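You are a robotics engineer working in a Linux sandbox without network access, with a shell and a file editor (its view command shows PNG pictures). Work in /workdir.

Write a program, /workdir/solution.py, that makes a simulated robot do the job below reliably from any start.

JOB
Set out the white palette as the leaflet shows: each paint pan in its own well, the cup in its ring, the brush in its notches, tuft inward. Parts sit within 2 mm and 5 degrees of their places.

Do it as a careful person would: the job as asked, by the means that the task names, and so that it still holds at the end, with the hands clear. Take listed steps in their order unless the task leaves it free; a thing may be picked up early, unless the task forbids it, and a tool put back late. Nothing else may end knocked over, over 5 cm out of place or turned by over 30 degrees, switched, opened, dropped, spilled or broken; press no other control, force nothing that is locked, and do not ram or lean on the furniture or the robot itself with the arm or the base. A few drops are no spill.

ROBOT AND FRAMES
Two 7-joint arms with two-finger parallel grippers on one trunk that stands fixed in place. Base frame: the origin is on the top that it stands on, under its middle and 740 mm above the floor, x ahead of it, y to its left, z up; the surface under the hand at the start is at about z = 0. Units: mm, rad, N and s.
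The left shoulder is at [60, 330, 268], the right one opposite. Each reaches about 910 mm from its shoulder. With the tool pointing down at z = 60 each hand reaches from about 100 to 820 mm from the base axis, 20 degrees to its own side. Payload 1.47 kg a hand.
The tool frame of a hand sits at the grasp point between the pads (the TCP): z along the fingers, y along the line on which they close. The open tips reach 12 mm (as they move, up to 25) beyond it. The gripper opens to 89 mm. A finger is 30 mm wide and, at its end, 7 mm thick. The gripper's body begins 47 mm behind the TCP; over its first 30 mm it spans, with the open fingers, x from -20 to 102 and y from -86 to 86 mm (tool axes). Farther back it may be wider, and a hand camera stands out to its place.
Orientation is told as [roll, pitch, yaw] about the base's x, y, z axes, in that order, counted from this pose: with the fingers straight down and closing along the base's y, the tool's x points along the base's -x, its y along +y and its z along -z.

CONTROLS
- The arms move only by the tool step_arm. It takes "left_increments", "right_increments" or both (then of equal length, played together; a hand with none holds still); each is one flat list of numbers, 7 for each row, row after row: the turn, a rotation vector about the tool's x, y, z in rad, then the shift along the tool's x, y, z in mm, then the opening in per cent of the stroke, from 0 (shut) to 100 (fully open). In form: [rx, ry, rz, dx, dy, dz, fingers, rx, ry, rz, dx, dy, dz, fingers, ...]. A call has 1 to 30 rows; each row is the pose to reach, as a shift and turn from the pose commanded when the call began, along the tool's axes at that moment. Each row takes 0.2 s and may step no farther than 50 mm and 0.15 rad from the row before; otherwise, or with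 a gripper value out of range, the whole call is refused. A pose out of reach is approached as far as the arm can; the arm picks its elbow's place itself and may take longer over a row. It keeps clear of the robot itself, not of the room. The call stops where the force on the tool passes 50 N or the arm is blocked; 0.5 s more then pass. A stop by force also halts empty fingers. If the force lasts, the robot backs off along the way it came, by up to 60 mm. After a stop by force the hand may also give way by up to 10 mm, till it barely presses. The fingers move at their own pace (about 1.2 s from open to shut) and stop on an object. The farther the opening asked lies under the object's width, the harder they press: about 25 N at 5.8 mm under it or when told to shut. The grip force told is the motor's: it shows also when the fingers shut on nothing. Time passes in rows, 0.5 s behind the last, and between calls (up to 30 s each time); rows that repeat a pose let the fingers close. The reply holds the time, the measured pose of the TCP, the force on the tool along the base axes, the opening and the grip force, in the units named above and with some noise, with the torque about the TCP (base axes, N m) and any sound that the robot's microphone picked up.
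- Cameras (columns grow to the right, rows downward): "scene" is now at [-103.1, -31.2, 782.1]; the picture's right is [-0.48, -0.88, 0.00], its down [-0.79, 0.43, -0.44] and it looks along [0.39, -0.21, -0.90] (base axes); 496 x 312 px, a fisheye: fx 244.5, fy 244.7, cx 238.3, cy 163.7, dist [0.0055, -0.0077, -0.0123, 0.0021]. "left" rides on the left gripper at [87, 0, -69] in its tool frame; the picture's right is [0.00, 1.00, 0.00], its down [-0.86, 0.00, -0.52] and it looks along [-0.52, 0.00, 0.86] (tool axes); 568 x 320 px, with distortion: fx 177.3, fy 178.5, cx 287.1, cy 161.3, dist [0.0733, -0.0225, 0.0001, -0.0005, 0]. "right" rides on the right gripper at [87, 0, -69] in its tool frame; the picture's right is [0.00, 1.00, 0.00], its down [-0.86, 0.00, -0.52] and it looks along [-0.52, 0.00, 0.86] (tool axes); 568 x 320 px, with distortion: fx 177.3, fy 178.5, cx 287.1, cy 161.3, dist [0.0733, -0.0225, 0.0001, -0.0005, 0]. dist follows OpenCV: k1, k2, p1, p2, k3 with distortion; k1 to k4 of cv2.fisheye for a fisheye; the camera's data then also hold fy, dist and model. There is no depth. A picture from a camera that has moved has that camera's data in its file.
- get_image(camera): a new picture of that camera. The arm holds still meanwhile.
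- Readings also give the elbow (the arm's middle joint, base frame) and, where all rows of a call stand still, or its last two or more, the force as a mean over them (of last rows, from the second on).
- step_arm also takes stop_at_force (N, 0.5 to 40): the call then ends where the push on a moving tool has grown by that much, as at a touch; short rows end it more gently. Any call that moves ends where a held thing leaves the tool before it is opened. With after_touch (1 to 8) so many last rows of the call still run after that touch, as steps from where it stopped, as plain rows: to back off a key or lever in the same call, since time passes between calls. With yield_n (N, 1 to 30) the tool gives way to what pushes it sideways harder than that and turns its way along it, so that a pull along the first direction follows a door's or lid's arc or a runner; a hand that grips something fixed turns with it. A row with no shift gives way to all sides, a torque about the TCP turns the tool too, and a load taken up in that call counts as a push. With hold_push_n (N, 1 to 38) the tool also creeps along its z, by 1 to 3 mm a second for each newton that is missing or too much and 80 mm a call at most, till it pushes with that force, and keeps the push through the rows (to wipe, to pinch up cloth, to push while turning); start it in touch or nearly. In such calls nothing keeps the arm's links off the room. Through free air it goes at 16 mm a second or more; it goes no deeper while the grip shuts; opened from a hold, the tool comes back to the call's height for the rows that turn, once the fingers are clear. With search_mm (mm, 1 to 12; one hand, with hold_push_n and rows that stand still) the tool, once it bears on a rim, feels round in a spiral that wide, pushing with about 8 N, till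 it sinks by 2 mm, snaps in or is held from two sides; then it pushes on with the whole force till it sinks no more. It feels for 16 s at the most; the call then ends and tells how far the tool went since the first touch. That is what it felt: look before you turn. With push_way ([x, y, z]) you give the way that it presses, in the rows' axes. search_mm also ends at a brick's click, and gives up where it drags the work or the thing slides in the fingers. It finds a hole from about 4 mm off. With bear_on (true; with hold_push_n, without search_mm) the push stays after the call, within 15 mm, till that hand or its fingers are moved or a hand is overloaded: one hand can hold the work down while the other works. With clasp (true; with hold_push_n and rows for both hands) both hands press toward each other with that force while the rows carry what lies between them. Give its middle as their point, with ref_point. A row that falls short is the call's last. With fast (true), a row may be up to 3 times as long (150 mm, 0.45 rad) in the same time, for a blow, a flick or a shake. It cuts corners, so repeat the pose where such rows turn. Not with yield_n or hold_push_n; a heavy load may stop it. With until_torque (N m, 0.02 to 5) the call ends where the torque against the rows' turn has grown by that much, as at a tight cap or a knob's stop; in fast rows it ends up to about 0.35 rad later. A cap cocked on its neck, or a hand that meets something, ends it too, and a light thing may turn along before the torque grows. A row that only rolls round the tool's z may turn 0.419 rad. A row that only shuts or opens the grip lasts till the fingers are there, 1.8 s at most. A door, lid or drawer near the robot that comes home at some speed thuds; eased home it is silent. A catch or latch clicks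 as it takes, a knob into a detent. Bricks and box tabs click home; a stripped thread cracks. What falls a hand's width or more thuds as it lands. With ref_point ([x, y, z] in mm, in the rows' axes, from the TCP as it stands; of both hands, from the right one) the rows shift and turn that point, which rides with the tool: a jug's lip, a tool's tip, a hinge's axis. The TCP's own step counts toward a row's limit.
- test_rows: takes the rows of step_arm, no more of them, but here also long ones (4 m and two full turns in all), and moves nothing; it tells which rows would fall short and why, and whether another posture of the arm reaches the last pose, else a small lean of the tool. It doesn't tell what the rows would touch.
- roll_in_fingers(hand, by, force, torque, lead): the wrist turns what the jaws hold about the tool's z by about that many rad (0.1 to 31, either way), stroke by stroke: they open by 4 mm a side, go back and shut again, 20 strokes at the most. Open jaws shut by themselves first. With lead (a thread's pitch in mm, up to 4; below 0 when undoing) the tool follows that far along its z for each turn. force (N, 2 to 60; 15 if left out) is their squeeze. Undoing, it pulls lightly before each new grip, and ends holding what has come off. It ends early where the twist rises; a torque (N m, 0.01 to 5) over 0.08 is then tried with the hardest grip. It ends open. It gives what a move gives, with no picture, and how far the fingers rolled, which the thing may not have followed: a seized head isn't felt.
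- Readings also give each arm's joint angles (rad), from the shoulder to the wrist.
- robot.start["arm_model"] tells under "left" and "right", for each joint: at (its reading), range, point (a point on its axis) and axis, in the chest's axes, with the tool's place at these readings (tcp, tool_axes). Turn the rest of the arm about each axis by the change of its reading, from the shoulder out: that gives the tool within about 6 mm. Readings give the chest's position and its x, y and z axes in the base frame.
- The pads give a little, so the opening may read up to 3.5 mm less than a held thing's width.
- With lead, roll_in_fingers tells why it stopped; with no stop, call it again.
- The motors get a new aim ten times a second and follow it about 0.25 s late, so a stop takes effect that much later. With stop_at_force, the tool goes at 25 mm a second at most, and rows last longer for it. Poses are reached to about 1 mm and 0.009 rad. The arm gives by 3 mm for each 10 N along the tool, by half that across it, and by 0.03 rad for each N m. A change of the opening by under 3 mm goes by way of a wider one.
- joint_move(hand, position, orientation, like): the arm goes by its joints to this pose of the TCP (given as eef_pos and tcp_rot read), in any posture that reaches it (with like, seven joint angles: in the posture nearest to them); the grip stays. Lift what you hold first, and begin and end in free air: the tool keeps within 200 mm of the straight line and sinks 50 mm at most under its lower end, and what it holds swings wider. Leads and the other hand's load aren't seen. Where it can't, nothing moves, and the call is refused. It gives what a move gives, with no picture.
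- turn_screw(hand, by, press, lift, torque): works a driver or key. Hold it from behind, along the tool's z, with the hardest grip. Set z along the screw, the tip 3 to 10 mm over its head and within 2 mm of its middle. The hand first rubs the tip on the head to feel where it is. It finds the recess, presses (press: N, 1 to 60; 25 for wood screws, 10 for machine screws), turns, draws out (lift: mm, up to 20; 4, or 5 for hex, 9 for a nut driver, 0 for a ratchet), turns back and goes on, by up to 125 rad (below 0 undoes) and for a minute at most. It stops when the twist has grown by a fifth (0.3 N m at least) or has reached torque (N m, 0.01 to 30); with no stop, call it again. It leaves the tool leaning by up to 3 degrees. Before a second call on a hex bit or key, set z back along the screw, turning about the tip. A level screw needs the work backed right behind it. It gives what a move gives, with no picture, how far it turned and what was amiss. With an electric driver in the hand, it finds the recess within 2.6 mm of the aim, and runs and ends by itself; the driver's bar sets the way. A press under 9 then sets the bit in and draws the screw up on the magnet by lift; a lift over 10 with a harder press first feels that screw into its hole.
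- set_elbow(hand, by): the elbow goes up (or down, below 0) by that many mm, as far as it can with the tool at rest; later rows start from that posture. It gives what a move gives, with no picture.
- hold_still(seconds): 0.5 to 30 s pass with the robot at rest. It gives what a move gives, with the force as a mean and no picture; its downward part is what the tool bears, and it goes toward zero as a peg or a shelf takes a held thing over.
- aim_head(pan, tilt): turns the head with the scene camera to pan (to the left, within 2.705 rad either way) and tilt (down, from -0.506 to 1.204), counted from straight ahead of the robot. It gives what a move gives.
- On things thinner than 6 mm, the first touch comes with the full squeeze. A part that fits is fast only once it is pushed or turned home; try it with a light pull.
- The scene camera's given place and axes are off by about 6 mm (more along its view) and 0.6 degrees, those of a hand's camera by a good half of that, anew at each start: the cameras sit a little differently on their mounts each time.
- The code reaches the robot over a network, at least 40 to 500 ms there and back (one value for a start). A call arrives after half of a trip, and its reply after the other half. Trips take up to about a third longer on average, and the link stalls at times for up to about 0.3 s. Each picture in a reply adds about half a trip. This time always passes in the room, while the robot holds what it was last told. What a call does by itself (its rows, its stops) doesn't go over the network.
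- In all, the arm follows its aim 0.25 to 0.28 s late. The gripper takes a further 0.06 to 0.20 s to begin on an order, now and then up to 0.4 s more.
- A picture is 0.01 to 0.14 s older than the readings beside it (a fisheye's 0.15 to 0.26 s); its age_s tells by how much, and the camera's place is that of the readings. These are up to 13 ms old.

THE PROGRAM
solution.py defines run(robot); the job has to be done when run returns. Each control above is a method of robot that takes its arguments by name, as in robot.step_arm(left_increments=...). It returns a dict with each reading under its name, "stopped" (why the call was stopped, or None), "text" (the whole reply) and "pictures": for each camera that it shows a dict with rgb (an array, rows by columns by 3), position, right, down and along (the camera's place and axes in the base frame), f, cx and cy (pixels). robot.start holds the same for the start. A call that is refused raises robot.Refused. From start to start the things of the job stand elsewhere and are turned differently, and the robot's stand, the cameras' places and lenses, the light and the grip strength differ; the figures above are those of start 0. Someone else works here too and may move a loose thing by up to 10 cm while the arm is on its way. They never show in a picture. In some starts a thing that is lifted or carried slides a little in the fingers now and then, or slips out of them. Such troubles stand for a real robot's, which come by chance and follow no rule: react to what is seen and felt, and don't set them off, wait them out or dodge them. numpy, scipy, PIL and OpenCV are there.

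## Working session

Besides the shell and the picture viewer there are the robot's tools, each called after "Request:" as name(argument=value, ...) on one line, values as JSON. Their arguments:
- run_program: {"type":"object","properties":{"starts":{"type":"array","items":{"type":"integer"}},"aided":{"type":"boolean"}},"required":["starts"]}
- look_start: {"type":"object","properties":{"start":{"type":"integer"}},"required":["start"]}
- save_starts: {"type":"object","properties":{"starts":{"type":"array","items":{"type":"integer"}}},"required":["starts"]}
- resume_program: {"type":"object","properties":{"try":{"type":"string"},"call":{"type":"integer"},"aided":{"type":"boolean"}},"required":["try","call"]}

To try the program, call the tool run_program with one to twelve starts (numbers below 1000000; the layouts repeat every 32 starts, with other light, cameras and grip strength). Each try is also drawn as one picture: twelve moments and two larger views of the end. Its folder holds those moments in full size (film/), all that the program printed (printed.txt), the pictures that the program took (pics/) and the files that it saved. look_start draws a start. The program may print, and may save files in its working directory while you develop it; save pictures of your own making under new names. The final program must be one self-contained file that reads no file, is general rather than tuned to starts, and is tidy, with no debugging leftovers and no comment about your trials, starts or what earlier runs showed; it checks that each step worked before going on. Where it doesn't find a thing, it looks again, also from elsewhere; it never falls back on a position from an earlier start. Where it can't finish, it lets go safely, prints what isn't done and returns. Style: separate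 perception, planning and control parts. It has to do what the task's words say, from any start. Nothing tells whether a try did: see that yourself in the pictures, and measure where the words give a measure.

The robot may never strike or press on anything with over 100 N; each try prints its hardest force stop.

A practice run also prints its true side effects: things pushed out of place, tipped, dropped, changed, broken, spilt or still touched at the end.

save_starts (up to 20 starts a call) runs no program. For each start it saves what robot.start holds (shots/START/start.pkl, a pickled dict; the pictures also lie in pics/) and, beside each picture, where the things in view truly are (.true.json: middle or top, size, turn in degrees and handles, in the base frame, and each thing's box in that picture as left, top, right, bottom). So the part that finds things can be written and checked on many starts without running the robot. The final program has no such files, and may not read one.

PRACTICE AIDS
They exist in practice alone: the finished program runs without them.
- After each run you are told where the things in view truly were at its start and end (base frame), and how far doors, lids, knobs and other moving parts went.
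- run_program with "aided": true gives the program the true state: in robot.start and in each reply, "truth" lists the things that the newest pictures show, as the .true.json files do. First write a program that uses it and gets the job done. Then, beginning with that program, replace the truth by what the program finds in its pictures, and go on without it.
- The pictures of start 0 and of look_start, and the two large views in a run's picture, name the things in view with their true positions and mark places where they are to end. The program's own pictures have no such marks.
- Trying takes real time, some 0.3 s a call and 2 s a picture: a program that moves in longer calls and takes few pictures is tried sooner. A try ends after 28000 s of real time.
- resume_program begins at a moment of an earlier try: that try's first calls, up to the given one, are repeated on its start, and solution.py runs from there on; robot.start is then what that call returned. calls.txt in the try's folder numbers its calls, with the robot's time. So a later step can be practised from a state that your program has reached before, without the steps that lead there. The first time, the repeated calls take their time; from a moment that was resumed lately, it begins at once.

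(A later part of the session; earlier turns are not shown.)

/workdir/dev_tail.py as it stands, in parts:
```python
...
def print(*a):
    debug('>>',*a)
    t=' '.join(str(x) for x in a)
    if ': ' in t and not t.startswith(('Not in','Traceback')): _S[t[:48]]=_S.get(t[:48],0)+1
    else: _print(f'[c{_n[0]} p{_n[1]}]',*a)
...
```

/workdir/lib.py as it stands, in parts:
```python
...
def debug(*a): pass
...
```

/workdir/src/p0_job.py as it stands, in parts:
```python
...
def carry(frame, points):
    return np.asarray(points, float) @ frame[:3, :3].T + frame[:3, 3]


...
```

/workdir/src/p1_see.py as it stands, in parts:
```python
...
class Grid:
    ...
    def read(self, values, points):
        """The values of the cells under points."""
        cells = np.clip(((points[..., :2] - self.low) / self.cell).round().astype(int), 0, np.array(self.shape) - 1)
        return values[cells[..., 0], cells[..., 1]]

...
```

```bash
cd /workdir; sed -n 1,330p src/p5*.py
```

```text
# ======================================================================================
# Control
# ======================================================================================

PUSH = 7.0      # N with which a part is pressed home
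GIVE = 0.3      # mm by which the arm gives for each N
HOPS = [(0, 0), (1.6, 0), (-1.6, 0), (0, 1.4), (0, -1.4), (3.2, 0), (-3.2, 0),
        (1.6, 1.4), (-1.6, -1.4), (1.6, -1.4), (-1.6, 1.4), (0, 2.8), (0, -2.8), (0, 0)]


class Setback(Exception):
    """A step did not work out; it is to be planned and tried anew."""


class Slip(Exception):
    """A part has left the fingers."""


class Lost(Exception):
    """A part is nowhere to be seen."""


@dataclass
class Load:
    """A part in a hand."""
    name: str
    thing: Thing
    width: float
    pose: np.ndarray    # in the tool's frame


class Rig:
    """The robot's calls and its latest readings."""

    def __init__(self, robot):
        self.robot, self.readings = robot, robot.start
        self.lenses = {hand: np.zeros(len(LENS_SPREAD)) for hand in HANDS}
        self.fingers = dict.fromkeys(HANDS, STROKE)
        self.loads = dict.fromkeys(HANDS)
        self.last_known = {}    # where each part was last seen or held

    def tool(self, hand):
        return twist(self.readings[f"{hand}_eef_pos"],
                     Rotation.from_euler("xyz", self.readings[f"{hand}_tcp_rot"]).as_rotvec()) @ TOOL_DOWN

    def joints(self, hand):
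        return np.array(self.readings[f"{hand}_joint angles"])

    def stance(self, hand):
        return Stance(hand, self.tool(hand), self.joints(hand))

    def opening(self, hand):
        return self.readings[f"{hand}_gripper_width"]

    def call(self, control, **arguments):
        """Runs a control that moves something; tells whether it ran to its end."""
        try:
            self.readings = getattr(self.robot, control)(**arguments)
        except self.robot.Refused as refusal:
            raise Setback(f"{control} was refused: {refusal}") from None
        for hand, load in self.loads.items():
            if load and not self.is_holding(hand, load.thing.kind, load.width):
                self.loads[hand], self.last_known[load.name] = None, self.tool(hand)
                raise Slip("it left the fingers")
        return not self.readings["stopped"]

    def is_holding(self, hand, kind, width):
        least = min(across for _, across in kind.grips)
        return least - 4.5 < self.opening(hand) < width + 3 and "left the tool" not in str(self.readings["stopped"])

    def rows(self, hand, goal, step, pause):
        """Rows that lead in a straight line from the tool's measured pose to a goal."""
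        change = inv(self.tool(hand)) @ goal
        change = np.r_[Rotation.from_matrix(change[:3, :3]).as_rotvec(), change[:3, 3]]
        count = int(np.clip(np.ceil(max(norm(change[:3]) / 0.1, norm(change[3:]) / step)), 1, 30 - pause))
        shares = np.minimum(np.arange(1, count + pause + 1) / count, 1)
        rows = np.c_[np.outer(shares, change), np.full(len(shares), 100 * self.fingers[hand] / STROKE)]
        return {f"{hand}_increments": rows.ravel().tolist()}

    def glide(self, hand, goal, step=20.0, pause=1, **options):
        return self.call("step_arm", **self.rows(hand, goal, step, pause), **options)

    def can_glide(self, hand, goal):
        return "fall short" not in self.robot.test_rows(**self.rows(hand, goal, 20, 0))["text"]

    def rise(self, hand, height, step=20.0):
        return self.glide(hand, raised(self.tool(hand), height), step, 0)

    def press(self, hand):
        """Presses straight down and gives way sideways; gives the pose reached, and takes the push off again."""
        tool = self.tool(hand)
        self.glide(hand, tool, pause=8, hold_push_n=PUSH, yield_n=1, push_way=(-tool[2, :3]).tolist())
        pressed = self.tool(hand)
        debug('press', self.readings[hand + '_ft_force'], self.readings['stopped'])
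        self.rise(hand, PUSH * GIVE)
        return pressed

    def set_fingers(self, hand, opening):
        self.fingers[hand] = opening
        self.glide(hand, self.tool(hand), pause=2)

    def swing(self, hand, tool, joints):
        orientation = Rotation.from_matrix((tool @ TOOL_DOWN)[:3, :3]).as_euler("xyz")
        return self.call("joint_move", hand=hand, position=tool[:3, 3].tolist(),
                         orientation=orientation.tolist(), like=joints.tolist())

    def view(self, camera, picture=None):
        picture = picture or self.robot.get_image(camera=camera)["pictures"][camera]
        if camera not in HANDS:
            return View(picture)
        tool, load = self.tool(camera), self.loads[camera]
        return View(picture, self.lenses[camera], tool, self.opening(camera),
                    [load.thing.kind.body(tool @ load.pose)] if load else [])


class Worker:
    """Does the job step by step, and checks each step by sight and touch."""

    def __init__(self, robot):
        self.rig, self.scene = Rig(robot), Scene()
        self.planner = Planner(robot.start, self.scene)
        self.calibrated = []

    # ---- Moving ----------------------------------------------------------------------

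    def arm_balls(self, hand, joints):
        arm = self.planner.arms[hand]
        return np.hstack([arm.balls(joints, self.rig.opening(hand)),
                          carry_balls(arm.tools(joints), np.array([[0, 0, 0, 45]]))])

    def refuse(self, stance, why):
        """Gives up a stance, so that the next plan does without it."""
        self.planner.failed.append((stance.hand, stance.tool))
        raise Setback(why)

    def swing(self, hand, tool, joints, halvings=3):
        """Moves an arm by its joints; a move that the robot refuses is made in halves, or else in a straight line."""
        rig, middle = self.rig, (self.rig.joints(hand) + joints) / 2
        try:
            return rig.swing(hand, tool, joints)
        except Setback:
            if not halvings:
                return rig.can_glide(hand, tool) and rig.glide(hand, tool)
        halfway = self.planner.arms[hand].tools(middle[None])[0]
        return self.swing(hand, halfway, middle, halvings - 1) and self.swing(hand, tool, joints, halvings - 1)

    def follow_route(self, stance):
        """Takes an arm to a stance, round all obstacles and the other arm; tells whether there was a free way."""
        rig, hand, other = self.rig, stance.hand, Planner.other(stance.hand)
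        arm, load = self.planner.arms[hand], rig.loads[hand]
        held = carry_balls(load.pose[None], load.thing.kind.balls)[0] if load else np.zeros((0, 4))
        here, waiting = rig.joints(hand), self.arm_balls(other, rig.joints(other)[None])
        start, goal = (self.planner.backed_off(hand, joints, rig.opening(hand)) for joints in (here, stance.joints))
        way = self.planner.route(hand, start, goal, rig.opening(hand), held, waiting)
        if way is None:
            return False
        postures = [start]
        for joints in way:
            pieces = int(np.ceil(max(abs(joints - postures[-1]) / [0.8, 0.8, 0.8, 0.8, 1.5, 1.5, 3.2]) + 1e-6))
            postures += list(np.linspace(postures[-1], joints, pieces + 1)[1:])
        tools = arm.tools(np.array(postures))
        moves = [functools.partial(self.swing, hand, *pair) for pair in zip(tools[1:], postures[1:])]
        if start is not here:
            moves.insert(0, functools.partial(rig.glide, hand, tools[0]))
        if goal is stance.joints:
            moves[-1] = functools.partial(self.swing, hand, stance.tool, goal)
        else:
            moves.append(functools.partial(rig.glide, hand, stance.tool))
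        if not all(move() for move in moves):
            self.refuse(stance, "the arm did not get through")
        return True

    def make_room(self, stance):
        """Brings the other arm out of the way to a stance; tells whether it could."""
        rig, hand, other = self.rig, stance.hand, Planner.other(stance.hand)
        lowest, _ = self.planner.arms[hand].refine(raised(stance.tool, -HOVER)[None], stance.joints[None], 6)
        ends = self.arm_balls(hand, np.vstack([rig.joints(hand), stance.joints, lowest]))
        swept = self.arm_balls(hand, np.linspace(rig.joints(hand), stance.joints, 8))

        def hindrance(joints):
            waiting = self.arm_balls(other, joints[None])
            return (np.maximum(70 - ball_gaps(ends, waiting).min(), 0) / 10
                    + np.clip(40 - ball_gaps(swept, waiting).min(), 0, 60) / 30)

        rest = min(self.planner.rests(other), key=lambda rest: rest.cost + hindrance(rest.joints))
        is_clear = hindrance(rig.joints(other)) < rest.cost + hindrance(rest.joints) + 0.3
        return (is_clear and rig.tool(other)[2, 3] > 300) or self.follow_route(rest)

    def retire(self, hand):
        """Takes an arm to the best rest that it can get to."""
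        rests = sorted(self.planner.rests(hand), key=lambda rest: rest.cost)
        return any(self.follow_route(rest) for rest in rests[:4])

    def travel(self, stance):
        """Takes an arm to a stance; if the arms block each other, it goes by way of a rest."""
        def go():
            return self.make_room(stance) and self.follow_route(stance)

        if not (go() or (self.retire(stance.hand) and go())):
            self.refuse(stance, "no free way was found")

    def park(self):
        if not all([self.retire(hand) for hand in sorted(HANDS, key=lambda hand: self.rig.tool(hand)[2, 3])]):
            raise Setback("no free way to a rest was found")

    def settle(self, hand, goal):
        """Brings the tool to a pose as exactly as it can."""
        for _ in range(2):
            tool = self.rig.tool(hand)
            if apart(tool, goal) < 0.3 and is_near(tool, goal, 1.5, 0.7):
                break
            if not self.rig.glide(hand, goal, 4, stop_at_force=4):
                raise Setback("the hand met something")

    # ---- Looking ---------------------------------------------------------------------

    def look(self, hand, for_parts=True):
        """Takes a picture with a hand's camera and brings the scene up to date."""
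        scene, view = self.scene, self.rig.view(hand)
        if hand in self.calibrated:
            scene.follow_palette(view)
            scene.room.add(view)
        if for_parts:
            scene.find_parts(view)
        return view

    def look_at(self, target, distances, elevations=(90, 70), hands=HANDS):
        """Brings the camera that gets there most easily over a point; gives its hand, or None."""
        stances = [stance for hand in hands
                   for stance in self.planner.viewpoints(hand, target, distances, elevations, self.rig.opening(hand))]
        stances.sort(key=lambda stance: stance.cost + self.planner.effort(stance, self.rig.joints(stance.hand)))
        for stance in stances[:3]:
            with contextlib.suppress(Setback):
                self.travel(stance)
                return stance.hand
        return None

    def lookouts(self, xs, spacing):
        return [np.array([x, y, 0.0]) for x in xs for y in np.arange(self.scene.room.left - 170, -520, -spacing)]

    def survey(self):
        """Maps the room, finds the palette, calibrates the cameras on it and finds the parts."""
        rig, scene = self.rig, self.scene
        for camera, picture in rig.robot.start["pictures"].items():
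            scene.room.add(rig.view(camera, picture))
        for hand in HANDS:
            rig.rise(hand, max(350 - rig.tool(hand)[2, 3], 0), 40)
        scene.room.add(rig.view("scene"))
        self.park()
        for pan in (0.7, -0.6, 0.0):
            rig.call("aim_head", pan=pan, tilt=1.0)
            scene.room.add(rig.view("scene"))
        views = []
        for target in self.lookouts([250], 210):
            hand = self.look_at(target, (400,))
            if hand:
                views.append((hand, rig.view(hand)))
                scene.room.add(views[-1][1])
        for _, view in sorted(views, key=lambda pair: abs(pair[1].origin[1] - 100)):
            if scene.find_palette(view, free_lens=True):
                break
        if scene.palette is None:
            self.search_palette(pose(250))
        for hand in sorted(HANDS, key=lambda hand: norm(self.planner.arms[hand].base - scene.palette[:3, 3])):
            views += [(hand, view) for view in self.calibrate(hand)]
        if not self.calibrated:
            raise Setback("no camera could be calibrated on the palette")
        for hand, view in sorted(views, key=lambda pair: pair[0] in self.calibrated):
            scene.find_parts(view)
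        scene.room.rebuild()

    def calibrate(self, hand):
        """Corrects a hand's camera by pictures of the palette from several sides; gives those pictures."""
        rig, scene = self.rig, self.scene
        views, visited = [], []
        for _ in range(10):
            stances = self.planner.viewpoints(hand, carry(scene.palette, [0, 0, PLATE_TOP]), (185, 260), (90, 62))
            stance = self.planner.most_different(stances, visited)
            if stance is None or len(views) == 5:
                break
            visited.append(stance)
            try:
                self.travel(stance)
            except Setback:
                continue
            view = rig.view(hand)
            scene.room.add(view)
            fit = fit_palette(views + [view], scene.palette, scene, (8, 6, 4, 3, 2, 1.5), free_lens=True)
            if fit.holds:
                views.append(view)
                rig.lenses[hand][:] = fit.lens
                scene.move_palette(fit.pose)
            else:
                before = scene.palette
                is_found = scene.find_palette(view, free_lens=True)
                if is_found and (len(views) < 2 or not is_near(before, scene.palette, 10, 3)):
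                    views, visited = [view], [stance]
                else:
                    scene.move_palette(before)
        if len(views) >= 4:
            self.calibrated.append(hand)
        return views

    def search(self, around, is_found, hands=HANDS):
        """Looks over the table, first where something was last known to be, until it is found."""
        def nearest_first(targets):
            return sorted(targets, key=lambda target: norm(target[:2] - around[:2, 3]))

        for targets, distances in [([around[:3, 3] * [1, 1, 0]], (260, 330)),
                                   (nearest_first(self.lookouts([250], 210)), (400,)),
                                   (nearest_first(self.lookouts([90, 420], 170)), (260, 330))]:
            for target in targets:
                hand = self.look_at(target, distances, hands=hands)
                if hand and is_found(hand):
                    return True
        return False

    def search_palette(self, around, hands=HANDS):
        def is_found(hand):
            if hand in self.calibrated:
                return self.look(hand, for_parts=False).palette is not None
            return self.scene.find_palette(self.rig.view(hand), free_lens=True)

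        if not self.search(around, is_found, hands):
            raise Setback("the palette was not found")

    def locate(self, name):
        """The loose thing of this name; unless it is known, it is searched for, upright or fallen over."""
        scene, examined = self.scene, []
        around = self.rig.last_known.get(name, scene.palette)
```

```bash
cd /workdir; sed -n 331,640p src/p5*.py; cat dev_tail.py
```

```text
        def examine(place):
            if all(apart(place, other) > 25 for other in examined):
                examined.append(place)
                with contextlib.suppress(Setback):
                    views = self.views_around(carry(inv(scene.palette), [*place[:2, 3], PLATE_TOP]), with_palette=False)
                    if name == "cup":
                        scene.find_toppled_cup(views, place)
                    else:
                        scene.find_toppled_pan(name, views, place)
            return name in scene.named()

        def is_found(hand):
            view = self.look(hand)
            if name == "cup" and any(map(examine, scene.blue_lumps(view))):
                return True
            guess = None if name in scene.named() else scene.find_on_palette(name, view)
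            if guess is not None:
                fit = scene.fit_on_palette(name, self.views_around(guess[:3, 3]), guess, AT_ANY_HEIGHT)
                if fit and could_be(name, fit):
                    scene.note_on_palette(name, fit)
            return name in scene.named() or (name in PAINTS and any(map(examine, scene.white_boxes(view) + [around])))

        on_palette = (scene.palette @ pose(x, y) for x in (-95, 0, 95) for y in (-42, 42) if name in PAINTS)
        if not (name in scene.named() or self.search(around, is_found) or any(map(examine, on_palette))):
            raise Lost("it was not found")
        self.rig.last_known[name] = scene.named()[name].pose
        return scene.named()[name]

    # ---- Taking ----------------------------------------------------------------------

    def take(self, name, thing, grip):
        rig, scene, hand = self.rig, self.scene, grip.take.hand
        rig.set_fingers(hand, grip.opening)
        self.travel(grip.take)
        planned = thing.pose
        view = self.look(hand)
        if scene.named().get(name) is not thing or not scene.measure(thing, view):
            self.refuse(grip.take, "it is no longer there")
        if not is_near(planned, thing.pose, 6, 8):
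            raise Setback("it is not where it was")
        goal = thing.pose @ grip.hold
        if not rig.can_glide(hand, goal):
            self.refuse(grip.take, "the grip is out of reach")
        if not (rig.glide(hand, raised(goal, 12), 10, 0, stop_at_force=4)
                and rig.glide(hand, goal, 4, stop_at_force=4)):
            self.refuse(grip.take, "the fingers met something")
        if not is_near(rig.tool(hand), goal, 2.5, 2):
            self.refuse(grip.take, "the hand did not get there")
        rig.set_fingers(hand, 0)
        if not rig.is_holding(hand, thing.kind, grip.width):
            rig.set_fingers(hand, grip.opening)
            scene.things.remove(thing)
            self.refuse(grip.take, "the fingers did not close on it")
        scene.pick_up(thing)
        rig.loads[hand] = Load(name, thing, grip.width, squared(inv(rig.tool(hand)) @ thing.pose, inv(grip.hold)))
        for tool in self.planner.way_up(rig.tool(hand), grip.width):
            rig.glide(hand, tool, 15, 0)

    # ---- Putting ---------------------------------------------------------------------

    def let_go(self, hand):
        rig, load = self.rig, self.rig.loads[hand]
        rig.loads[hand], rig.last_known[load.name] = None, rig.tool(hand)
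        rig.set_fingers(hand, load.width + RELEASE_PLAY)
        rig.rise(hand, HOVER, 10)

    def put_down(self, stance):
        """Sets the held part on the table under a stance, where it is loose again."""
        rig, hand = self.rig, stance.hand
        load = rig.loads[hand]
        self.travel(stance)
        view = self.look(hand)
        spot = raised(stance.tool, -HOVER) @ load.pose
        if not view.shows_bare(load.thing.kind.body(spot) * [1, 1, 0]):
            self.refuse(stance, "the spot for it is taken")
        if not rig.can_glide(hand, raised(stance.tool, -HOVER)):
            self.refuse(stance, "the spot for it is out of reach")
        if rig.glide(hand, raised(stance.tool, 8 - HOVER), 10, 0, stop_at_force=4):
            rig.glide(hand, raised(stance.tool, -4 - HOVER), 1.5, 0, stop_at_force=3)
        lying = rig.tool(hand) @ load.pose
        if lying[2, 3] > spot[2, 3] + 10:
            self.refuse(stance, "it did not get down to the table")
        load.thing.pose = pose(*lying[:2, 3], load.thing.kind.lying, yaw_of(lying))
        self.scene.things.append(load.thing)
        self.let_go(hand)

    def put_rolled(self, grip):
        """Sets a toppled part down again after a quarter turn."""
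        load = self.rig.loads[grip.take.hand]
        load.pose = load.pose @ inv(rolling(load.thing.kind, grip.hold))
        load.thing.kind = load.thing.kind.rolled
        self.put_down(grip.put)

    def put_aside(self, hand):
        """Sets the held part on the nearest free spot of the table."""
        load = self.rig.loads[hand]
        kind = load.thing.kind
        for spot in self.planner.free_spots(kind, self.rig.tool(hand)):
            stance = self.planner.put(self.rig.stance(hand), kind, spot, inv(load.pose), load.width)
            if stance.cost < np.inf:
                return self.put_down(stance)
        self.rig.glide(hand, raised(self.rig.tool(hand), -self.rig.tool(hand)[2, 3]), 15, 0, stop_at_force=3)
        self.let_go(hand)

    def aim(self, hand, name):
        """Looks at the palette; gives the tool's pose that seats the held part, or None."""
        load = self.rig.loads[hand]
        view = self.look(hand, for_parts=False)
        if view.palette is not None:
            return turned_like(load.thing.kind, self.scene.place(name), view.tool @ load.pose) @ inv(load.pose)
        return None

    def approach(self, hand, name):
        """Brings the held part just over its place, wherever the palette is by then; gives the pose that seats it."""
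        rig, scene, load = self.rig, self.scene, self.rig.loads[hand]
        kind = load.thing.kind
        for _ in range(5):
            stance = self.planner.put(rig.stance(hand), kind, scene.place(name), inv(load.pose), load.width)
            if stance.cost == np.inf:
                raise Setback("its place cannot be reached with this grip")
            self.travel(stance)
            seat = self.aim(hand, name)
            if seat is None:
                self.search_palette(scene.palette, [hand])
            elif is_near(raised(seat, HOVER), stance.tool, 8, 6):
                if not rig.can_glide(hand, seat):
                    self.refuse(stance, "its place is out of reach")
                if not rig.glide(hand, raised(seat, kind.sink + 6), 10, stop_at_force=4):
                    raise Setback("the way down to its place is not free")
                return seat
        raise Setback("the palette could not be made out")

    def lower(self, hand, seat, rim):
        """Lowers the held part gently from just over a rim; gives the height over its seat at which it bears."""
        rig = self.rig
        self.settle(hand, raised(seat, rim + 2.5))
        if rig.glide(hand, raised(seat, -4), 1, 0, stop_at_force=3):
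            raise Setback("it met nothing where its place should be")
        reached = rig.tool(hand)
        debug('lower', (reached - seat)[:3, 3] @ pose(yaw=yaw_of(seat @ TOOL_DOWN))[:3, :3])
        if reached[2, 3] - seat[2, 3] > 0.6:
            reached = rig.press(hand)
            debug('pressed', (reached - seat)[:3, 3] @ pose(yaw=yaw_of(seat @ TOOL_DOWN))[:3, :3], (rig.tool(hand) - seat)[2, 3].round(1), rig.readings[hand + '_ft_force'])
        return reached[2, 3] - seat[2, 3]

    def slide_home(self, hand, seat):
        """Slides the held brush along its notches, which leave it free that way, to its seat."""
        rig, axis = self.rig, self.scene.palette[:3, 0]
        for attempt in range(9):
            miss = (seat - rig.tool(hand))[:3, 3] @ axis
            debug('slide', miss)
            if attempt and abs(miss) < 0.45:
                break
            rig.glide(hand, pose(*(miss * axis)) @ rig.tool(hand), 2)

    def seat(self, hand, name):
        """Lowers the held part into its place and lets go; tells whether it went in just as expected.

        If it won't go in, the hand looks again and feels around. The rim seems to be higher than it is
        if the part has slid down in the fingers.
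        """
        rig, sink = self.rig, KINDS[name].sink
        rim = sink
        for hops in (HOPS[:1], HOPS):
            seat = self.approach(hand, name)
            for hop in hops:
                debug('seat', name, hop)
                shift = carry(pose(yaw=yaw_of(seat @ TOOL_DOWN)), [*hop, 0])
                height = self.lower(hand, pose(*shift) @ seat, rim)
                if height < max(0.7 * sink, rim - sink + 1.0):
                    if name == "brush":
                        self.slide_home(hand, seat)
                    self.let_go(hand)
                    self.scene.seated.add(name)
                    return abs(height) < 0.7 and rim < sink + 0.8
                rim = np.clip(height, rim, sink + 4)
                rig.rise(hand, rim + 5 - height / 2, 4)
            rig.rise(hand, seat[2, 3] + HOVER - rig.tool(hand)[2, 3], 15)
        raise Setback("it does not go into its place")

    def feel(self, hand, name):
        """Feels with shut fingers whether a pan lies flat in its well; if it doesn't, it counts as loose again."""
        rig, scene = self.rig, self.scene
        hover, opening = rig.tool(hand), rig.fingers[hand]
        touch = touching(hover, carry(scene.place(name), [0, 0, PAN.shape[:, 2].max()]))
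        rig.set_fingers(hand, 0)
        if rig.can_glide(hand, touch) and rig.glide(hand, raised(touch, 9), 10, stop_at_force=4):
            height = self.lower(hand, touch, PAN.sink)
            debug('felt', name, height)
            if height > 1.2:
                scene.unseat(name, raised(PLACES[name], PAN.sink / 2))
        rig.rise(hand, hover[2, 3] - rig.tool(hand)[2, 3], 15)
        rig.set_fingers(hand, opening)

    # ---- The job ---------------------------------------------------------------------

    def views_around(self, point, with_palette=True):
        """Pictures from several sides of a point in the palette's frame; each gives the palette's pose if need be."""
        scene, views, visited = self.scene, [], []
        for _ in range(8):
            hands = [visited[-1].hand] if views else self.calibrated
            stances = [stance for hand in hands for stance in self.planner.viewpoints(
                hand, carry(scene.palette, point), (170, 230), (75, 60), self.rig.opening(hand))]
            stance = self.planner.most_different(stances, visited)
            if stance is None or len(views) == 3:
                break
            visited.append(stance)
            with contextlib.suppress(Setback):
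                self.travel(stance)
                view = self.look(stance.hand, for_parts=False)
                views += [] if with_palette and view.palette is None else [view]
        if len(views) < 2:
            self.search_palette(scene.palette, self.calibrated)
            raise Setback("the palette could not be seen from two sides")
        return views

    def verify(self, name, views, spread):
        """Checks a seated part in some views, and from nearby if they leave a doubt."""
        scene = self.scene
        if name not in scene.seated:
            return
        if not (views and scene.is_in_place(name, scene.fit_on_palette(name, views, PLACES[name], spread))):
            scene.judge(name, self.views_around(PLACES[name][:3, 3]))

    def check_seated(self, hand, name, is_sure):
        """Checks a part that a hand has just let go. One view can't tell a height, nor the brush's place lengthwise."""
        view = self.look(hand)
        if name in PAINTS and not is_sure:
            self.feel(hand, name)
        is_enough = view.palette is not None and (name in PAINTS or (name == "cup" and is_sure))
        self.verify(name, [view] if is_enough else [], ON_SURFACE)

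    def inspect(self):
        views = self.views_around([0, 0, PLATE_TOP])
        for name in PLACES:
            self.verify(name, views, AT_ANY_HEIGHT)

    def set_out(self, name):
        """Brings one part to its place, by way of a spot on the table if one grip can't do it."""
        scene, planner = self.scene, self.planner
        for _ in range(6):
            if name in scene.seated:
                return
            thing = self.locate(name)
            grip = planner.grip(thing, scene.place(name), self.calibrated)
            if grip and thing.kind.rolled:
                self.take(name, thing, grip)
                self.put_rolled(grip)
            elif grip:
                self.take(name, thing, grip)
                self.check_seated(grip.take.hand, name, self.seat(grip.take.hand, name))
            elif grip := planner.relay(thing, scene.place(name), self.calibrated):
                self.take(name, thing, grip)
                self.put_down(grip.put)
            else:
                scene.things.remove(thing)
                raise Setback("it cannot be reached where it seems to be")
        if name not in scene.seated:
            raise Setback("it is still not in its place")

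    def recover(self):
        """Brings the hands up from the table and empties them."""
        for hand in HANDS:
            height = self.rig.tool(hand)[2, 3]
            if height < HOVER + 15:
                self.rig.rise(hand, HOVER + 35 - height, 10)
            if self.rig.loads[hand]:
                self.put_aside(hand)

    def persist(self, what, step, tries):
        """Runs a step again after each setback; tells whether it worked in the end."""
        self.planner.failed.clear()
        for _ in range(tries):
            try:
                self.recover()
                step()
                return True
            except (Setback, Slip) as setback:
                print(f"{what}: {setback}")
            except (ValueError, cv2.error) as error:
                print(f"{what}: a picture or a plan could not be worked out ({error})")
                debug(traceback.format_exc())
            except Lost as loss:
                print(f"{what}: {loss}")
                break
        return False

    def work(self):
        scene = self.scene
        if self.persist("survey", self.survey, 3):
            debug('survey', self.calibrated, self.scene.palette[:2, 3], yaw_of(self.scene.palette), {h: l * [1, 1, 1, 1e3, 1e3, 1e3, 100, 1, 1] for h, l in self.rig.lenses.items()}, len(self.scene.things), [n for n in PLACES if n not in self.scene.named()])
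            for _ in range(3):
                for name in PLACES:
                    self.persist(name, functools.partial(self.set_out, name), 10)
                self.persist("inspection", self.inspect, 3)
                if len(scene.seated) == len(PLACES):
                    break
        self.persist("parking", self.park, 6)
        missing = [name for name in PLACES if name not in scene.seated]
        print("Not in place: " + ", ".join(missing) if missing else "The palette is set out.")


def run(robot):
    Worker(robot).work()


import pickle, time, traceback
np.set_printoptions(precision=1, suppress=True, linewidth=200)
_n=[0,0]
_T=[None];LIMIT=1400
def debug(*a):
    open('debug.txt','a').write(f'[c{_n[0]} p{_n[1]}] '+' '.join(str(x) for x in a)+'\n')
_print=print;_S={}
def print(*a):
    debug('>>',*a)
    t=' '.join(str(x) for x in a)
    if ': ' in t and not t.startswith(('Not in','Traceback')): _S[t[:48]]=_S.get(t[:48],0)+1
    else: _print(f'[c{_n[0]} p{_n[1]}]',*a)
class Rec:
    def __init__(s,r): s.r=r;s.start=r.start;s.Refused=r.Refused
    def __getattr__(s,name):
        def f(**kw):
            _n[0]+=1
            try: rep=getattr(s.r,name)(**kw)
            except s.Refused as e:
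                debug('REFUSED',name,str(e)[:30],np.array(kw.get('position',0)),np.round(kw.get('like',0),2).tolist());raise
            if name=='get_image': _T[0]=rep.get('truth')
            if name=='test_rows':
                if 'every row' not in rep['text'] and LIMIT<9000: debug('TEST',rep['text'][:300])
            elif name!='get_image':
                h=kw.get('hand') or ('left' if 'left_increments' in kw else 'right')
                dq=abs(np.array(kw['like'])-rep[h+'_joint angles']).max() if 'like' in kw else 0
                snd=[l for l in rep['text'].split('\n') if 'sound' in l.lower() or 'heard' in l.lower()]
                open('moves.txt','a').write(f"[c{_n[0]} p{_n[1]}] t{rep['clock']} {name} {h} {rep[h+'_eef_pos']} w{rep[h+'_gripper_width']} F{rep[h+'_ft_force']} q{rep[h+'_joint angles']} dq{dq:.2f} {rep['stopped'] or ''} {snd or ''}\n")
                if dq>.3: debug('POSTURE',h,round(dq,2))
                if snd: debug('SOUND',snd)
                if _n[0]>LIMIT: raise RuntimeError('limit')
                if rep['stopped'] and kw.get('stop_at_force')!=3: debug('STOP',name,h,rep[h+'_eef_pos'],rep['stopped'][:120])
            return rep
        return f
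_view=Rig.view
def _logged(self,camera,picture=None):
    v=_view(self,camera,picture);w=_W[0]
    pickle.dump(dict(cam=camera,pic=v.picture,last={k:x for k,x in self.readings.items() if k not in('pictures','arm_model')},lens=v.lens.copy(),load=v.load,held=self.loads.get(camera) and self.loads[camera].pose,
        palette=w.scene.palette,seated=set(w.scene.seated),things=[(['pan','cup','brush','up','side','end','cside','cup_up'][([PAN,CUP,BRUSH]+TOPPLED_PANS+[CUP_ON_SIDE,CUP_UPTURNED]).index(t.kind)],t.pose,t.tones[:]) for t in w.scene.things],call=_n[0],truth=_T[0]),open('views.pkl','ab'))
    _n[1]+=1;return v
Rig.view=_logged
_W=[None]
_take=Worker.take
def _t(self,name,thing,grip):
    debug('TAKE',name,thing.pose[:3,3],round(yaw_of(thing.pose)),grip.take.hand,'w',grip.width,'lean',round(tilt_of(grip.take.tool@TOOL_DOWN)),'cost',round(grip.take.cost,1),round(grip.put.cost,1),'things',len(self.scene.things))
    return _take(self,name,thing,grip)
Worker.take=_t
def run(robot):
    t0=time.process_time();_W[0]=Worker(Rec(robot))
    try: _W[0].work()
    except Exception: print(traceback.format_exc()[-700:])
    sc=_W[0].scene;_print('; '.join(k+(f' x{n}' if n>1 else '') for k,n in _S.items()))
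    if sc.palette is not None: print('palette',sc.palette[:2,3],round(yaw_of(sc.palette),1),'cpu',round(time.process_time()-t0),'clock',_W[0].rig.readings['clock'])
```

```bash
cd /workdir; cat lib.py; cat t67.py; cat ed.py; cat expbase.py; cat exp12.py
```

```text
import glob,os
_d=os.path.dirname(os.path.abspath(__file__))
exec(compile(''.join(open(f).read() for f in sorted(glob.glob(_d+'/src/p*.py'))),'sol','exec'))
import pickle,json,time,sys
np.set_printoptions(precision=2,suppress=True,linewidth=170)
def tool_of(r,h):
    T=np.eye(4);T[:3,:3]=Rotation.from_euler('xyz',r[h+'_tcp_rot']).as_matrix();T[:3,3]=r[h+'_eef_pos'];return T@TOOL_DOWN
def logview(l,lens=None):
    h=l['cam'];return View(l['pic'],lens,tool_of(l['last'],h),l['last'][h+'_gripper_width'])
def startviews(s):
    d=pickle.load(open(f'{_d}/shots/{s}/start.pkl','rb'));th={}
    for f in glob.glob(f'{_d}/shots/{s}/pics/*.true.json'):
        for t in json.load(open(f))['things']: th[t['name']]=t
    return d,{c:View(d['pictures'][c],None,*((tool_of(d,c),d[c+'_gripper_width']) if c!='scene' else ())) for c in d['pictures']},th
def sheet(ims,cols,out='v/a.png'):
    ims=list(ims)
    while len(ims)%cols: ims.append(ims[0]*0)
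    cv2.imwrite(out,np.vstack([np.hstack(ims[i:i+cols]) for i in range(0,len(ims),cols)]))
def bgr(v,s=1): return cv2.resize(np.ascontiguousarray(v.picture['rgb'][...,::-1]),None,fx=s,fy=s,interpolation=cv2.INTER_CUBIC)
def draw(im,v,bodies,s=1,col=(0,255,255)):
    for b in bodies:
        uv=np.clip((v.project(b)+.5)*s-.5,-3000,3000);cv2.polylines(im,[cv2.convexHull(np.int32(uv*16))],True,col,1,cv2.LINE_AA,4)
def load_views(run):
    L=[]
    with open(f'{_d}/runs/{run}/views.pkl','rb') as f:
        while True:
            try: L.append(pickle.load(f))
            except EOFError: break
    for l in L:
        h=l['cam']
        l['v']=View(l['pic']) if h=='scene' else View(l['pic'],l['lens'].copy(),tool_of(l['last'],h),l['last'][h+'_gripper_width'],l['load'])
    return L
def crop(v,pt,bodies=(),half=45,s=4,gain=1.):
    im=np.clip(bgr(v,s)*gain,0,255).astype(np.uint8)
    draw(im,v,bodies,s)
    c=np.int32(v.project(np.array(pt,float))*s);im=cv2.copyMakeBorder(im,*[half*s]*4,cv2.BORDER_CONSTANT)
    c=np.clip(c,0,[im.shape[1]-2*half*s,im.shape[0]-2*half*s])
    return im[c[1]:c[1]+2*half*s,c[0]:c[0]+2*half*s].copy()
def label(im,t): cv2.putText(im,str(t),(3,14),0,.45,(0,0,255),1,cv2.LINE_AA);return im
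def debug(*a): pass
def scene_of(l):
    sc=Scene();sc.room.bare[:170,:]=True;sc.room.rebuild();sc.palette=l["palette"];sc.seated=set(l['seated'])
    sc.things=[Thing(dict(zip(['pan','cup','brush','up','side','end','cside','cup_up'],[PAN,CUP,BRUSH]+TOPPLED_PANS+[CUP_ON_SIDE,CUP_UPTURNED]))[k],p,0,t) for k,p,t in l['things']];sc.rest=next((t.pose for t in sc.things if t.kind is BRUSH),None);return sc
def recalibrate(L,verbose=True):
    first=next(i for i,l in enumerate(L) if l['things']);out={}
    for h in HANDS:
        ls=[l for l in L[:first] if l['cam']==h and l['palette'] is not None][-5:]
        if len(ls)<4: continue
        lens=[l for l in L[:first+12] if l['cam']==h][-1]['lens'].copy()
        for l in ls: l['v'].lens=lens
        sc=Scene();f=fit_palette([l['v'] for l in ls],L[first]['palette'],sc,(8,6,4,3,2,1.5),True)
        if verbose: print(h,f.holds,f.pose[:2,3],round(yaw_of(f.pose),2),f.lens*[1,1,1,1e3,1e3,1e3,100,1,1])
        for l in L:
            if l['cam']==h: l['v'].lens=f.lens
    return first
def truth(l,name):
    return next((t for t in l.get('truth') or [] if name in t['name']),None)
def replay(run,n):
    """Scene, planner and readings as they were at view n of a run."""
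    L=load_views(run);l=L[n];sc=scene_of(l);sc.room=Room()
    for m in L[:n+1]:
        if m is L[0] or m['cam']=='scene' or True: sc.room.add(m['v'])
    sc.move_palette(l['palette'])
    for t in sc.things: sc.room.flat|=sc.room.grid.footprint(t.body,10)
    sc.room.rebuild()
    d=pickle.load(open(f'{_d}/shots/{int(run.split("start")[1])%32}/start.pkl','rb'))
    return L,sc,Planner(d,sc)
from lib import *
CASES=[('046_start69',[('blue',4),('teal',8),('beige',16),('grey',30)]),
('047_start73',[('blue',5),('teal',9),('green',13),('beige',17),('brown',21),('grey',25)]),
('048_start79',[('blue',4),('teal',8),('green',12),('beige',16),('grey',22)]),
('042_start75',[('yellow',27),('yellow',73)])]
def cases():
    out=[]
    for run,cs in CASES:
        L=load_views(run)
        for name,p in cs:
            if run.startswith('042') and p==73: p=72
            ls=L[p-3:p] if not run.startswith('042') else (L[24:27] if p==27 else L[69:72])
            t=truth(L[min(p,len(L)-1)],name) or truth(ls[-1],name)
            l=ls[-1];others=[o['centre'] for o in l['truth'] if 'pan' in o['name'] and name not in o['name'] and o['name'].split()[0] not in l['seated']]
            out.append(dict(run=run,name=name,views=[m['v'] for m in ls],l={k:l[k] for k in('palette','seated','things')},t=t,others=others))
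    return out
if __name__=='__main__':
    C=cases();pickle.dump(C,open('cases.pkl','wb'));ims=[]
    for i,c in enumerate(C):
        print(i,c['run'],c['name'],c['t']['centre'],c['t']['tilt'],[round(v.range_to(pose(*c['t']['centre']))) for v in c['views']])
        ims+=[label(crop(v,c['t']['centre'],half=26,s=3),i) for v in c['views']]
    sheet(ims,9)
def sub(f,old,new,n=1):
    p='/workdir/src/'+[x for x in __import__('os').listdir('/workdir/src') if x.startswith(f)][0];s=open(p).read()
    assert s.count(old)==n,(f,s.count(old),old[:80]);open(p,'w').write(s.replace(old,new))
def between(f,a,b,new):
    p='/workdir/src/'+[x for x in __import__('os').listdir('/workdir/src') if x.startswith(f)][0];s=open(p).read()
    assert s.count(a)==1,(f,s.count(a),a);i=s.index(a);j=s.index(b,i+len(a)) if b else len(s);open(p,'w').write(s[:i]+new+s[j:])
LIMIT=3000
def restore(robot,run,n):
    d=pickle.load(open(f'/workdir/shots/{int(run.split("start")[1])%32}/start.pkl','rb'))
    r=Rec(robot);r.start={**d,**{k:v for k,v in robot.start.items() if k!='pictures'}};w=_W[0]=Worker(r)
    L=[]
    with open(f'/workdir/runs/{run}/views.pkl','rb') as f:
        while len(L)<=n: L.append(pickle.load(f))
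    sc=w.scene
    for l in L:
        h=l['cam']
        if h=='scene': sc.room.add(View(l['pic']));continue
        w.rig.lenses[h][:]=l['lens'];w.rig.readings=l['last'];sc.room.add(View(l['pic'],l['lens'],w.rig.tool(h),l['last'][h+'_gripper_width']))
    w.rig.readings=r.start;sc.seated=set(l['seated'])
    sc.things=[Thing(dict(zip(['pan','cup','brush','up','side','end','cside','cup_up'],[PAN,CUP,BRUSH]+TOPPLED_PANS+[CUP_ON_SIDE,CUP_UPTURNED]))[k],p,0,t) for k,p,t in l['things']];sc.rest=next((t.pose for t in sc.things if t.kind is BRUSH),None)
    for t in sc.things: sc.room.flat|=sc.room.grid.footprint(t.body,10)
    sc.move_palette(l['palette']);w.calibrated=list(HANDS)
    for h in HANDS: w.rig.fingers[h]=w.rig.opening(h)
    return w
def tr(w,name):
    w.rig.view('right');w.rig.view('left');w.rig.view('scene')
    t=next((t for t in _T[0] if name in t['name']),None);return t and (t['centre'],t['yaw'],t['tilt'])
def job(w,name):
    ok=w.persist(name,functools.partial(w.set_out,name),10);_print(name,ok,'call',_n[0],'p',_n[1],tr(w,name if name!='brush' else 'colour brush'),_S);_S.clear()
def drop(w,name,at,height,way=(40,0,0),yaw=None):
    sc=w.scene;P=w.planner;rig=w.rig;kind=KINDS[name]
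    if name in sc.seated:
        sc.seated.remove(name);sc.things.append(Thing(kind,sc.place(name),0,[np.zeros(3)]))
    for _ in range(3):
        th=w.locate(name);goal=sc.palette@at;goal[2,3]=height
        g=P.complete(P.square_takes(th,HANDS,kind.tips if kind is not BRUSH else -3),th,raised(goal,-HOVER) if height>HOVER+15 else goal)
        try: w.take(name,th,g);break
        except Setback as e: _print('retry',e)
    h=g.take.hand;w.travel(g.put);rig.loads[h]=None;rig.fingers[h]=g.width+16
    rig.glide(h,pose(*way)@rig.tool(h),max(norm(way),1)/3,1);rig.last_known[name]=rig.tool(h);rig.call('hold_still',seconds=1.5)
    _print('dropped',name,'call',_n[0],'p',_n[1],tr(w,name if name!='brush' else 'colour brush'))

def tumble(w,name,at,height,pitch,rng):
    sc=w.scene;P=w.planner;rig=w.rig
    for _ in range(3):
        th=w.locate(name);best=None
        G=[g for g in P.square_takes(th,HANDS,5.5) if g.hold[2,0]>0.4 or g.hold[2,0]<-0.4 and abs(g.hold[2,0])<.6]
        G=[g for g in G if np.degrees(np.arcsin(g.hold[2,0]))<-20]
        G.sort(key=lambda g:(g.width!=rng.choice([19,30,30]),g.take.cost))
        for g in G[:10]:
            own=pose(yaw=yaw_of(g.hold@TOOL_DOWN))
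            tools=np.array([sc.palette@at@pose(z=height,yaw=y,pitch=pitch)@inv(own)@g.hold for y in rng.uniform(0,360,24)])
            st=min(P.stances(g.take.hand,tools,g.width+14,30,th),key=lambda s:s.cost)
            if st.cost<6: g.put=st;best=g,st;break
        if not best: _print('no way',name);return
        try: w.take(name,th,best[0]);w.travel(best[1]);break
        except (Setback,Slip) as e: _print('retry',e);w.recover()
    else: return
    h=best[0].take.hand;rig.rise(h,-30);rig.loads[h]=None;rig.fingers[h]=best[0].width+14;rig.glide(h,pose(*(-rig.tool(h)[:3,2]*[1,1,0]*rng.uniform(0,22)))@rig.tool(h),8,2);rig.rise(h,50)
    V=w.views_around(carry(at,[*rng.uniform(-15,15,2),16]),False)
    t=next((t for t in _T[0] if name in t['name']),None)
    _print(name,'p',_n[1],t and (carry(inv(sc.palette),t['centre']).round().tolist(),t['yaw'],t['tilt']))
def run(robot):
    w=restore(robot,RUN,VIEW);rng=np.random.default_rng(VIEW+int(RUN[-2:]))
    for name,at in zip(['blue','teal','green','beige','brown','grey'],SPOTS):
        try: tumble(w,name,pose(*at[:2]),at[2]+8,98,rng)
        except (Setback,Lost,Slip) as e: _print(name,e);w.recover()
```

View /workdir/v/a.png

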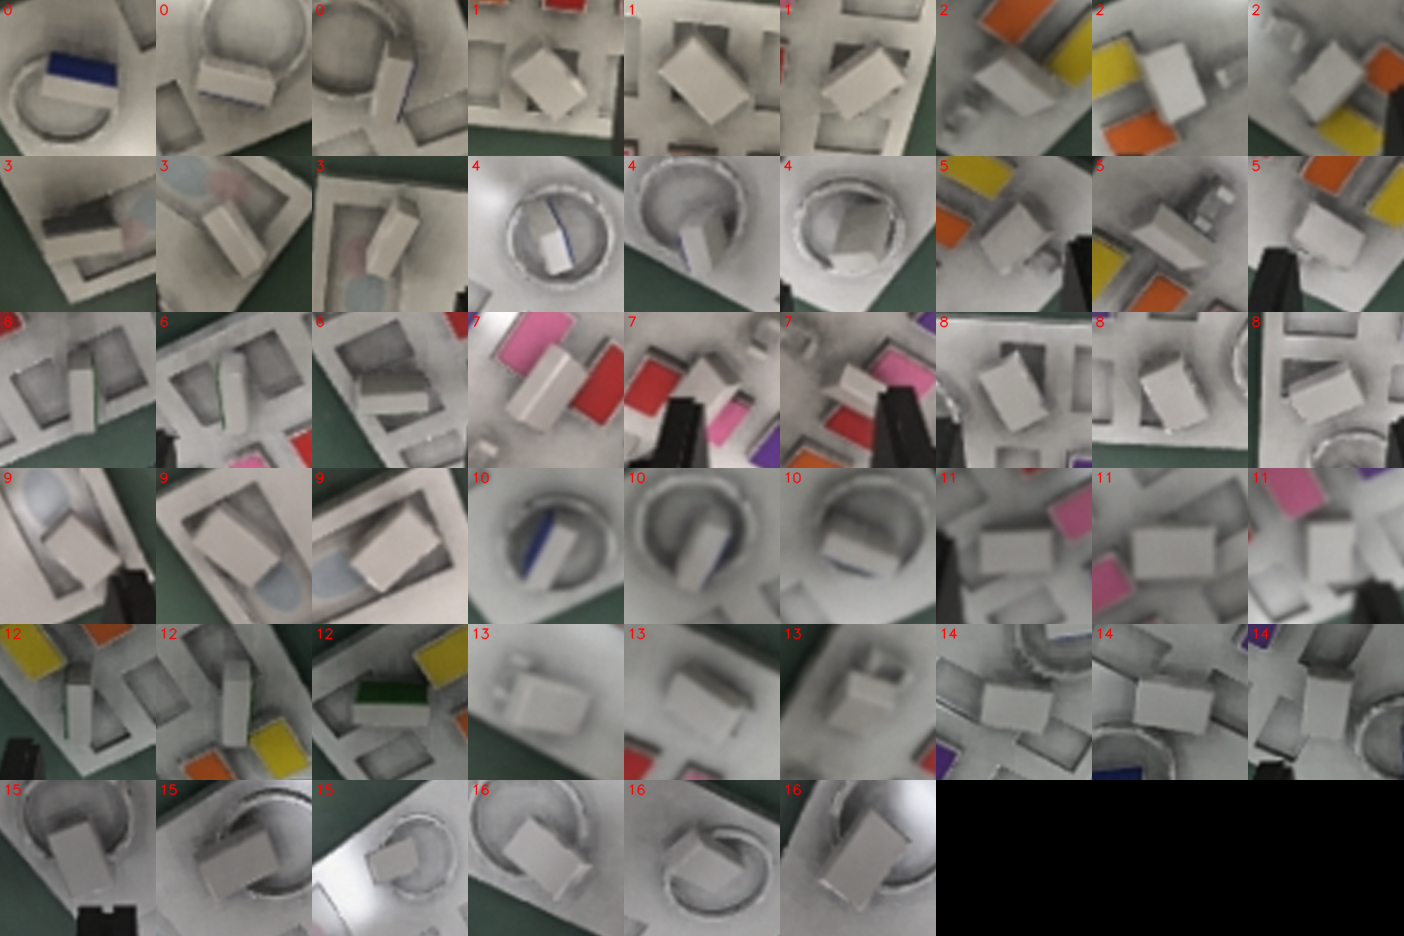

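```bash
cd /workdir; cp -r src src_bak7; cat > t70.py <<'EOF'
# collect all examine triples from the runs, positives and negatives
from lib import *
import re
out=[]
for run in sorted(os.listdir('runs')):
    f=f'runs/{run}/debug.txt'
    if not os.path.exists(f): continue
    ps=[int(m.group(1)) for m in re.finditer(r'p(\d+)\] toppled',open(f).read())]
    if ps: print(run,ps)
EOF
python t70.py; python - <<'EOF'
import pickle,sys
sys.path.insert(0,'/workdir')
import os;os.chdir('/workdir')
from lib import *
C=pickle.load(open('cases.pkl','rb'))
for i,c in enumerate(C):
    print(i,c['run'],c['name'],carry(inv(c['l']['palette']),c['t']['centre']),c['t']['tilt'],c['t'].get('size'),len(c['others']))
print(C[0]['t'])
EOF
```

```text
019_start9 [5]
020_start9 [10, 24, 27, 30, 45, 57, 74, 77, 98, 118]
021_start9 [4, 17]
022_start9 [8]
024_start2 [39]
028_start34 [65]
028_start6 [31, 63, 69, 84, 88, 92, 96, 100, 104, 108, 112, 116, 147, 151, 155, 159, 163, 167, 171, 175, 179, 183, 190, 194, 198, 202, 206, 210, 214, 218, 222, 226]
029_start6 [4, 10]
036_start33 [47, 108, 111, 114, 117, 120, 123, 126, 169, 172, 175, 178, 181, 184, 187]
036_start36 [51]
036_start37 [47]
036_start38 [27]
036_start40 [26]
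040_start33 [13, 24]
042_start75 [26, 48, 57, 60, 63, 66, 69, 72, 152, 174, 183, 186, 189, 192, 195, 198, 201, 238, 260, 269, 272, 275, 278, 281, 284, 287]
046_start69 [21]
0 046_start69 blue [ 88.14 -40.82  31.  ] 90 [19.0, 30.0, 11.0] 6
1 046_start69 teal [-48.6  -46.78  22.  ] 180 [19.0, 30.0, 11.0] 4
2 046_start69 beige [-96.88  23.98  25.  ] 151 [19.0, 30.0, 11.0] 5
3 046_start69 grey [114.29  41.73  24.  ] 93 [19.0, 30.0, 11.0] 5
4 047_start73 blue [104.6  -19.44  33.  ] 100 [19.0, 30.0, 11.0] 6
5 047_start73 teal [-94.94  32.99  26.  ] 133 [19.0, 30.0, 11.0] 6
6 047_start73 green [-29.7  -50.27  26.  ] 90 [19.0, 30.0, 11.0] 6
7 047_start73 beige [-27.14  12.98  26.  ] 140 [19.0, 30.0, 11.0] 6
8 047_start73 brown [ 55.29 -44.83  22.  ] 180 [19.0, 30.0, 11.0] 5
9 047_start73 grey [105.1   53.04  18.  ] 180 [19.0, 30.0, 11.0] 6
10 048_start79 blue [ 96.83 -28.29  26.  ] 90 [19.0, 30.0, 11.0] 5
11 048_start79 teal [-13.27 -34.12  22.  ] 180 [19.0, 30.0, 11.0] 6
12 048_start79 green [-108.28  -32.15   26.  ] 90 [19.0, 30.0, 11.0] 6
13 048_start79 beige [-36.31  53.82  28.  ] 148 [19.0, 30.0, 11.0] 6
14 048_start79 grey [ 62.04 -24.39  22.  ] 180 [19.0, 30.0, 11.0] 6
15 042_start75 yellow [110.29 -12.6   26.  ] 164 [19.0, 30.0, 11.0] 11
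16 042_start75 yellow [110.33 -12.78  26.  ] 164 [19.0, 30.0, 11.0] 10
{'name': 'blue paint pan', 'centre': [233.0, 174.0, 31.0], 'size': [19.0, 30.0, 11.0], 'yaw': 109.0, 'tilt': 90, 'foot_top_z': [21.0, 40.0]}
```

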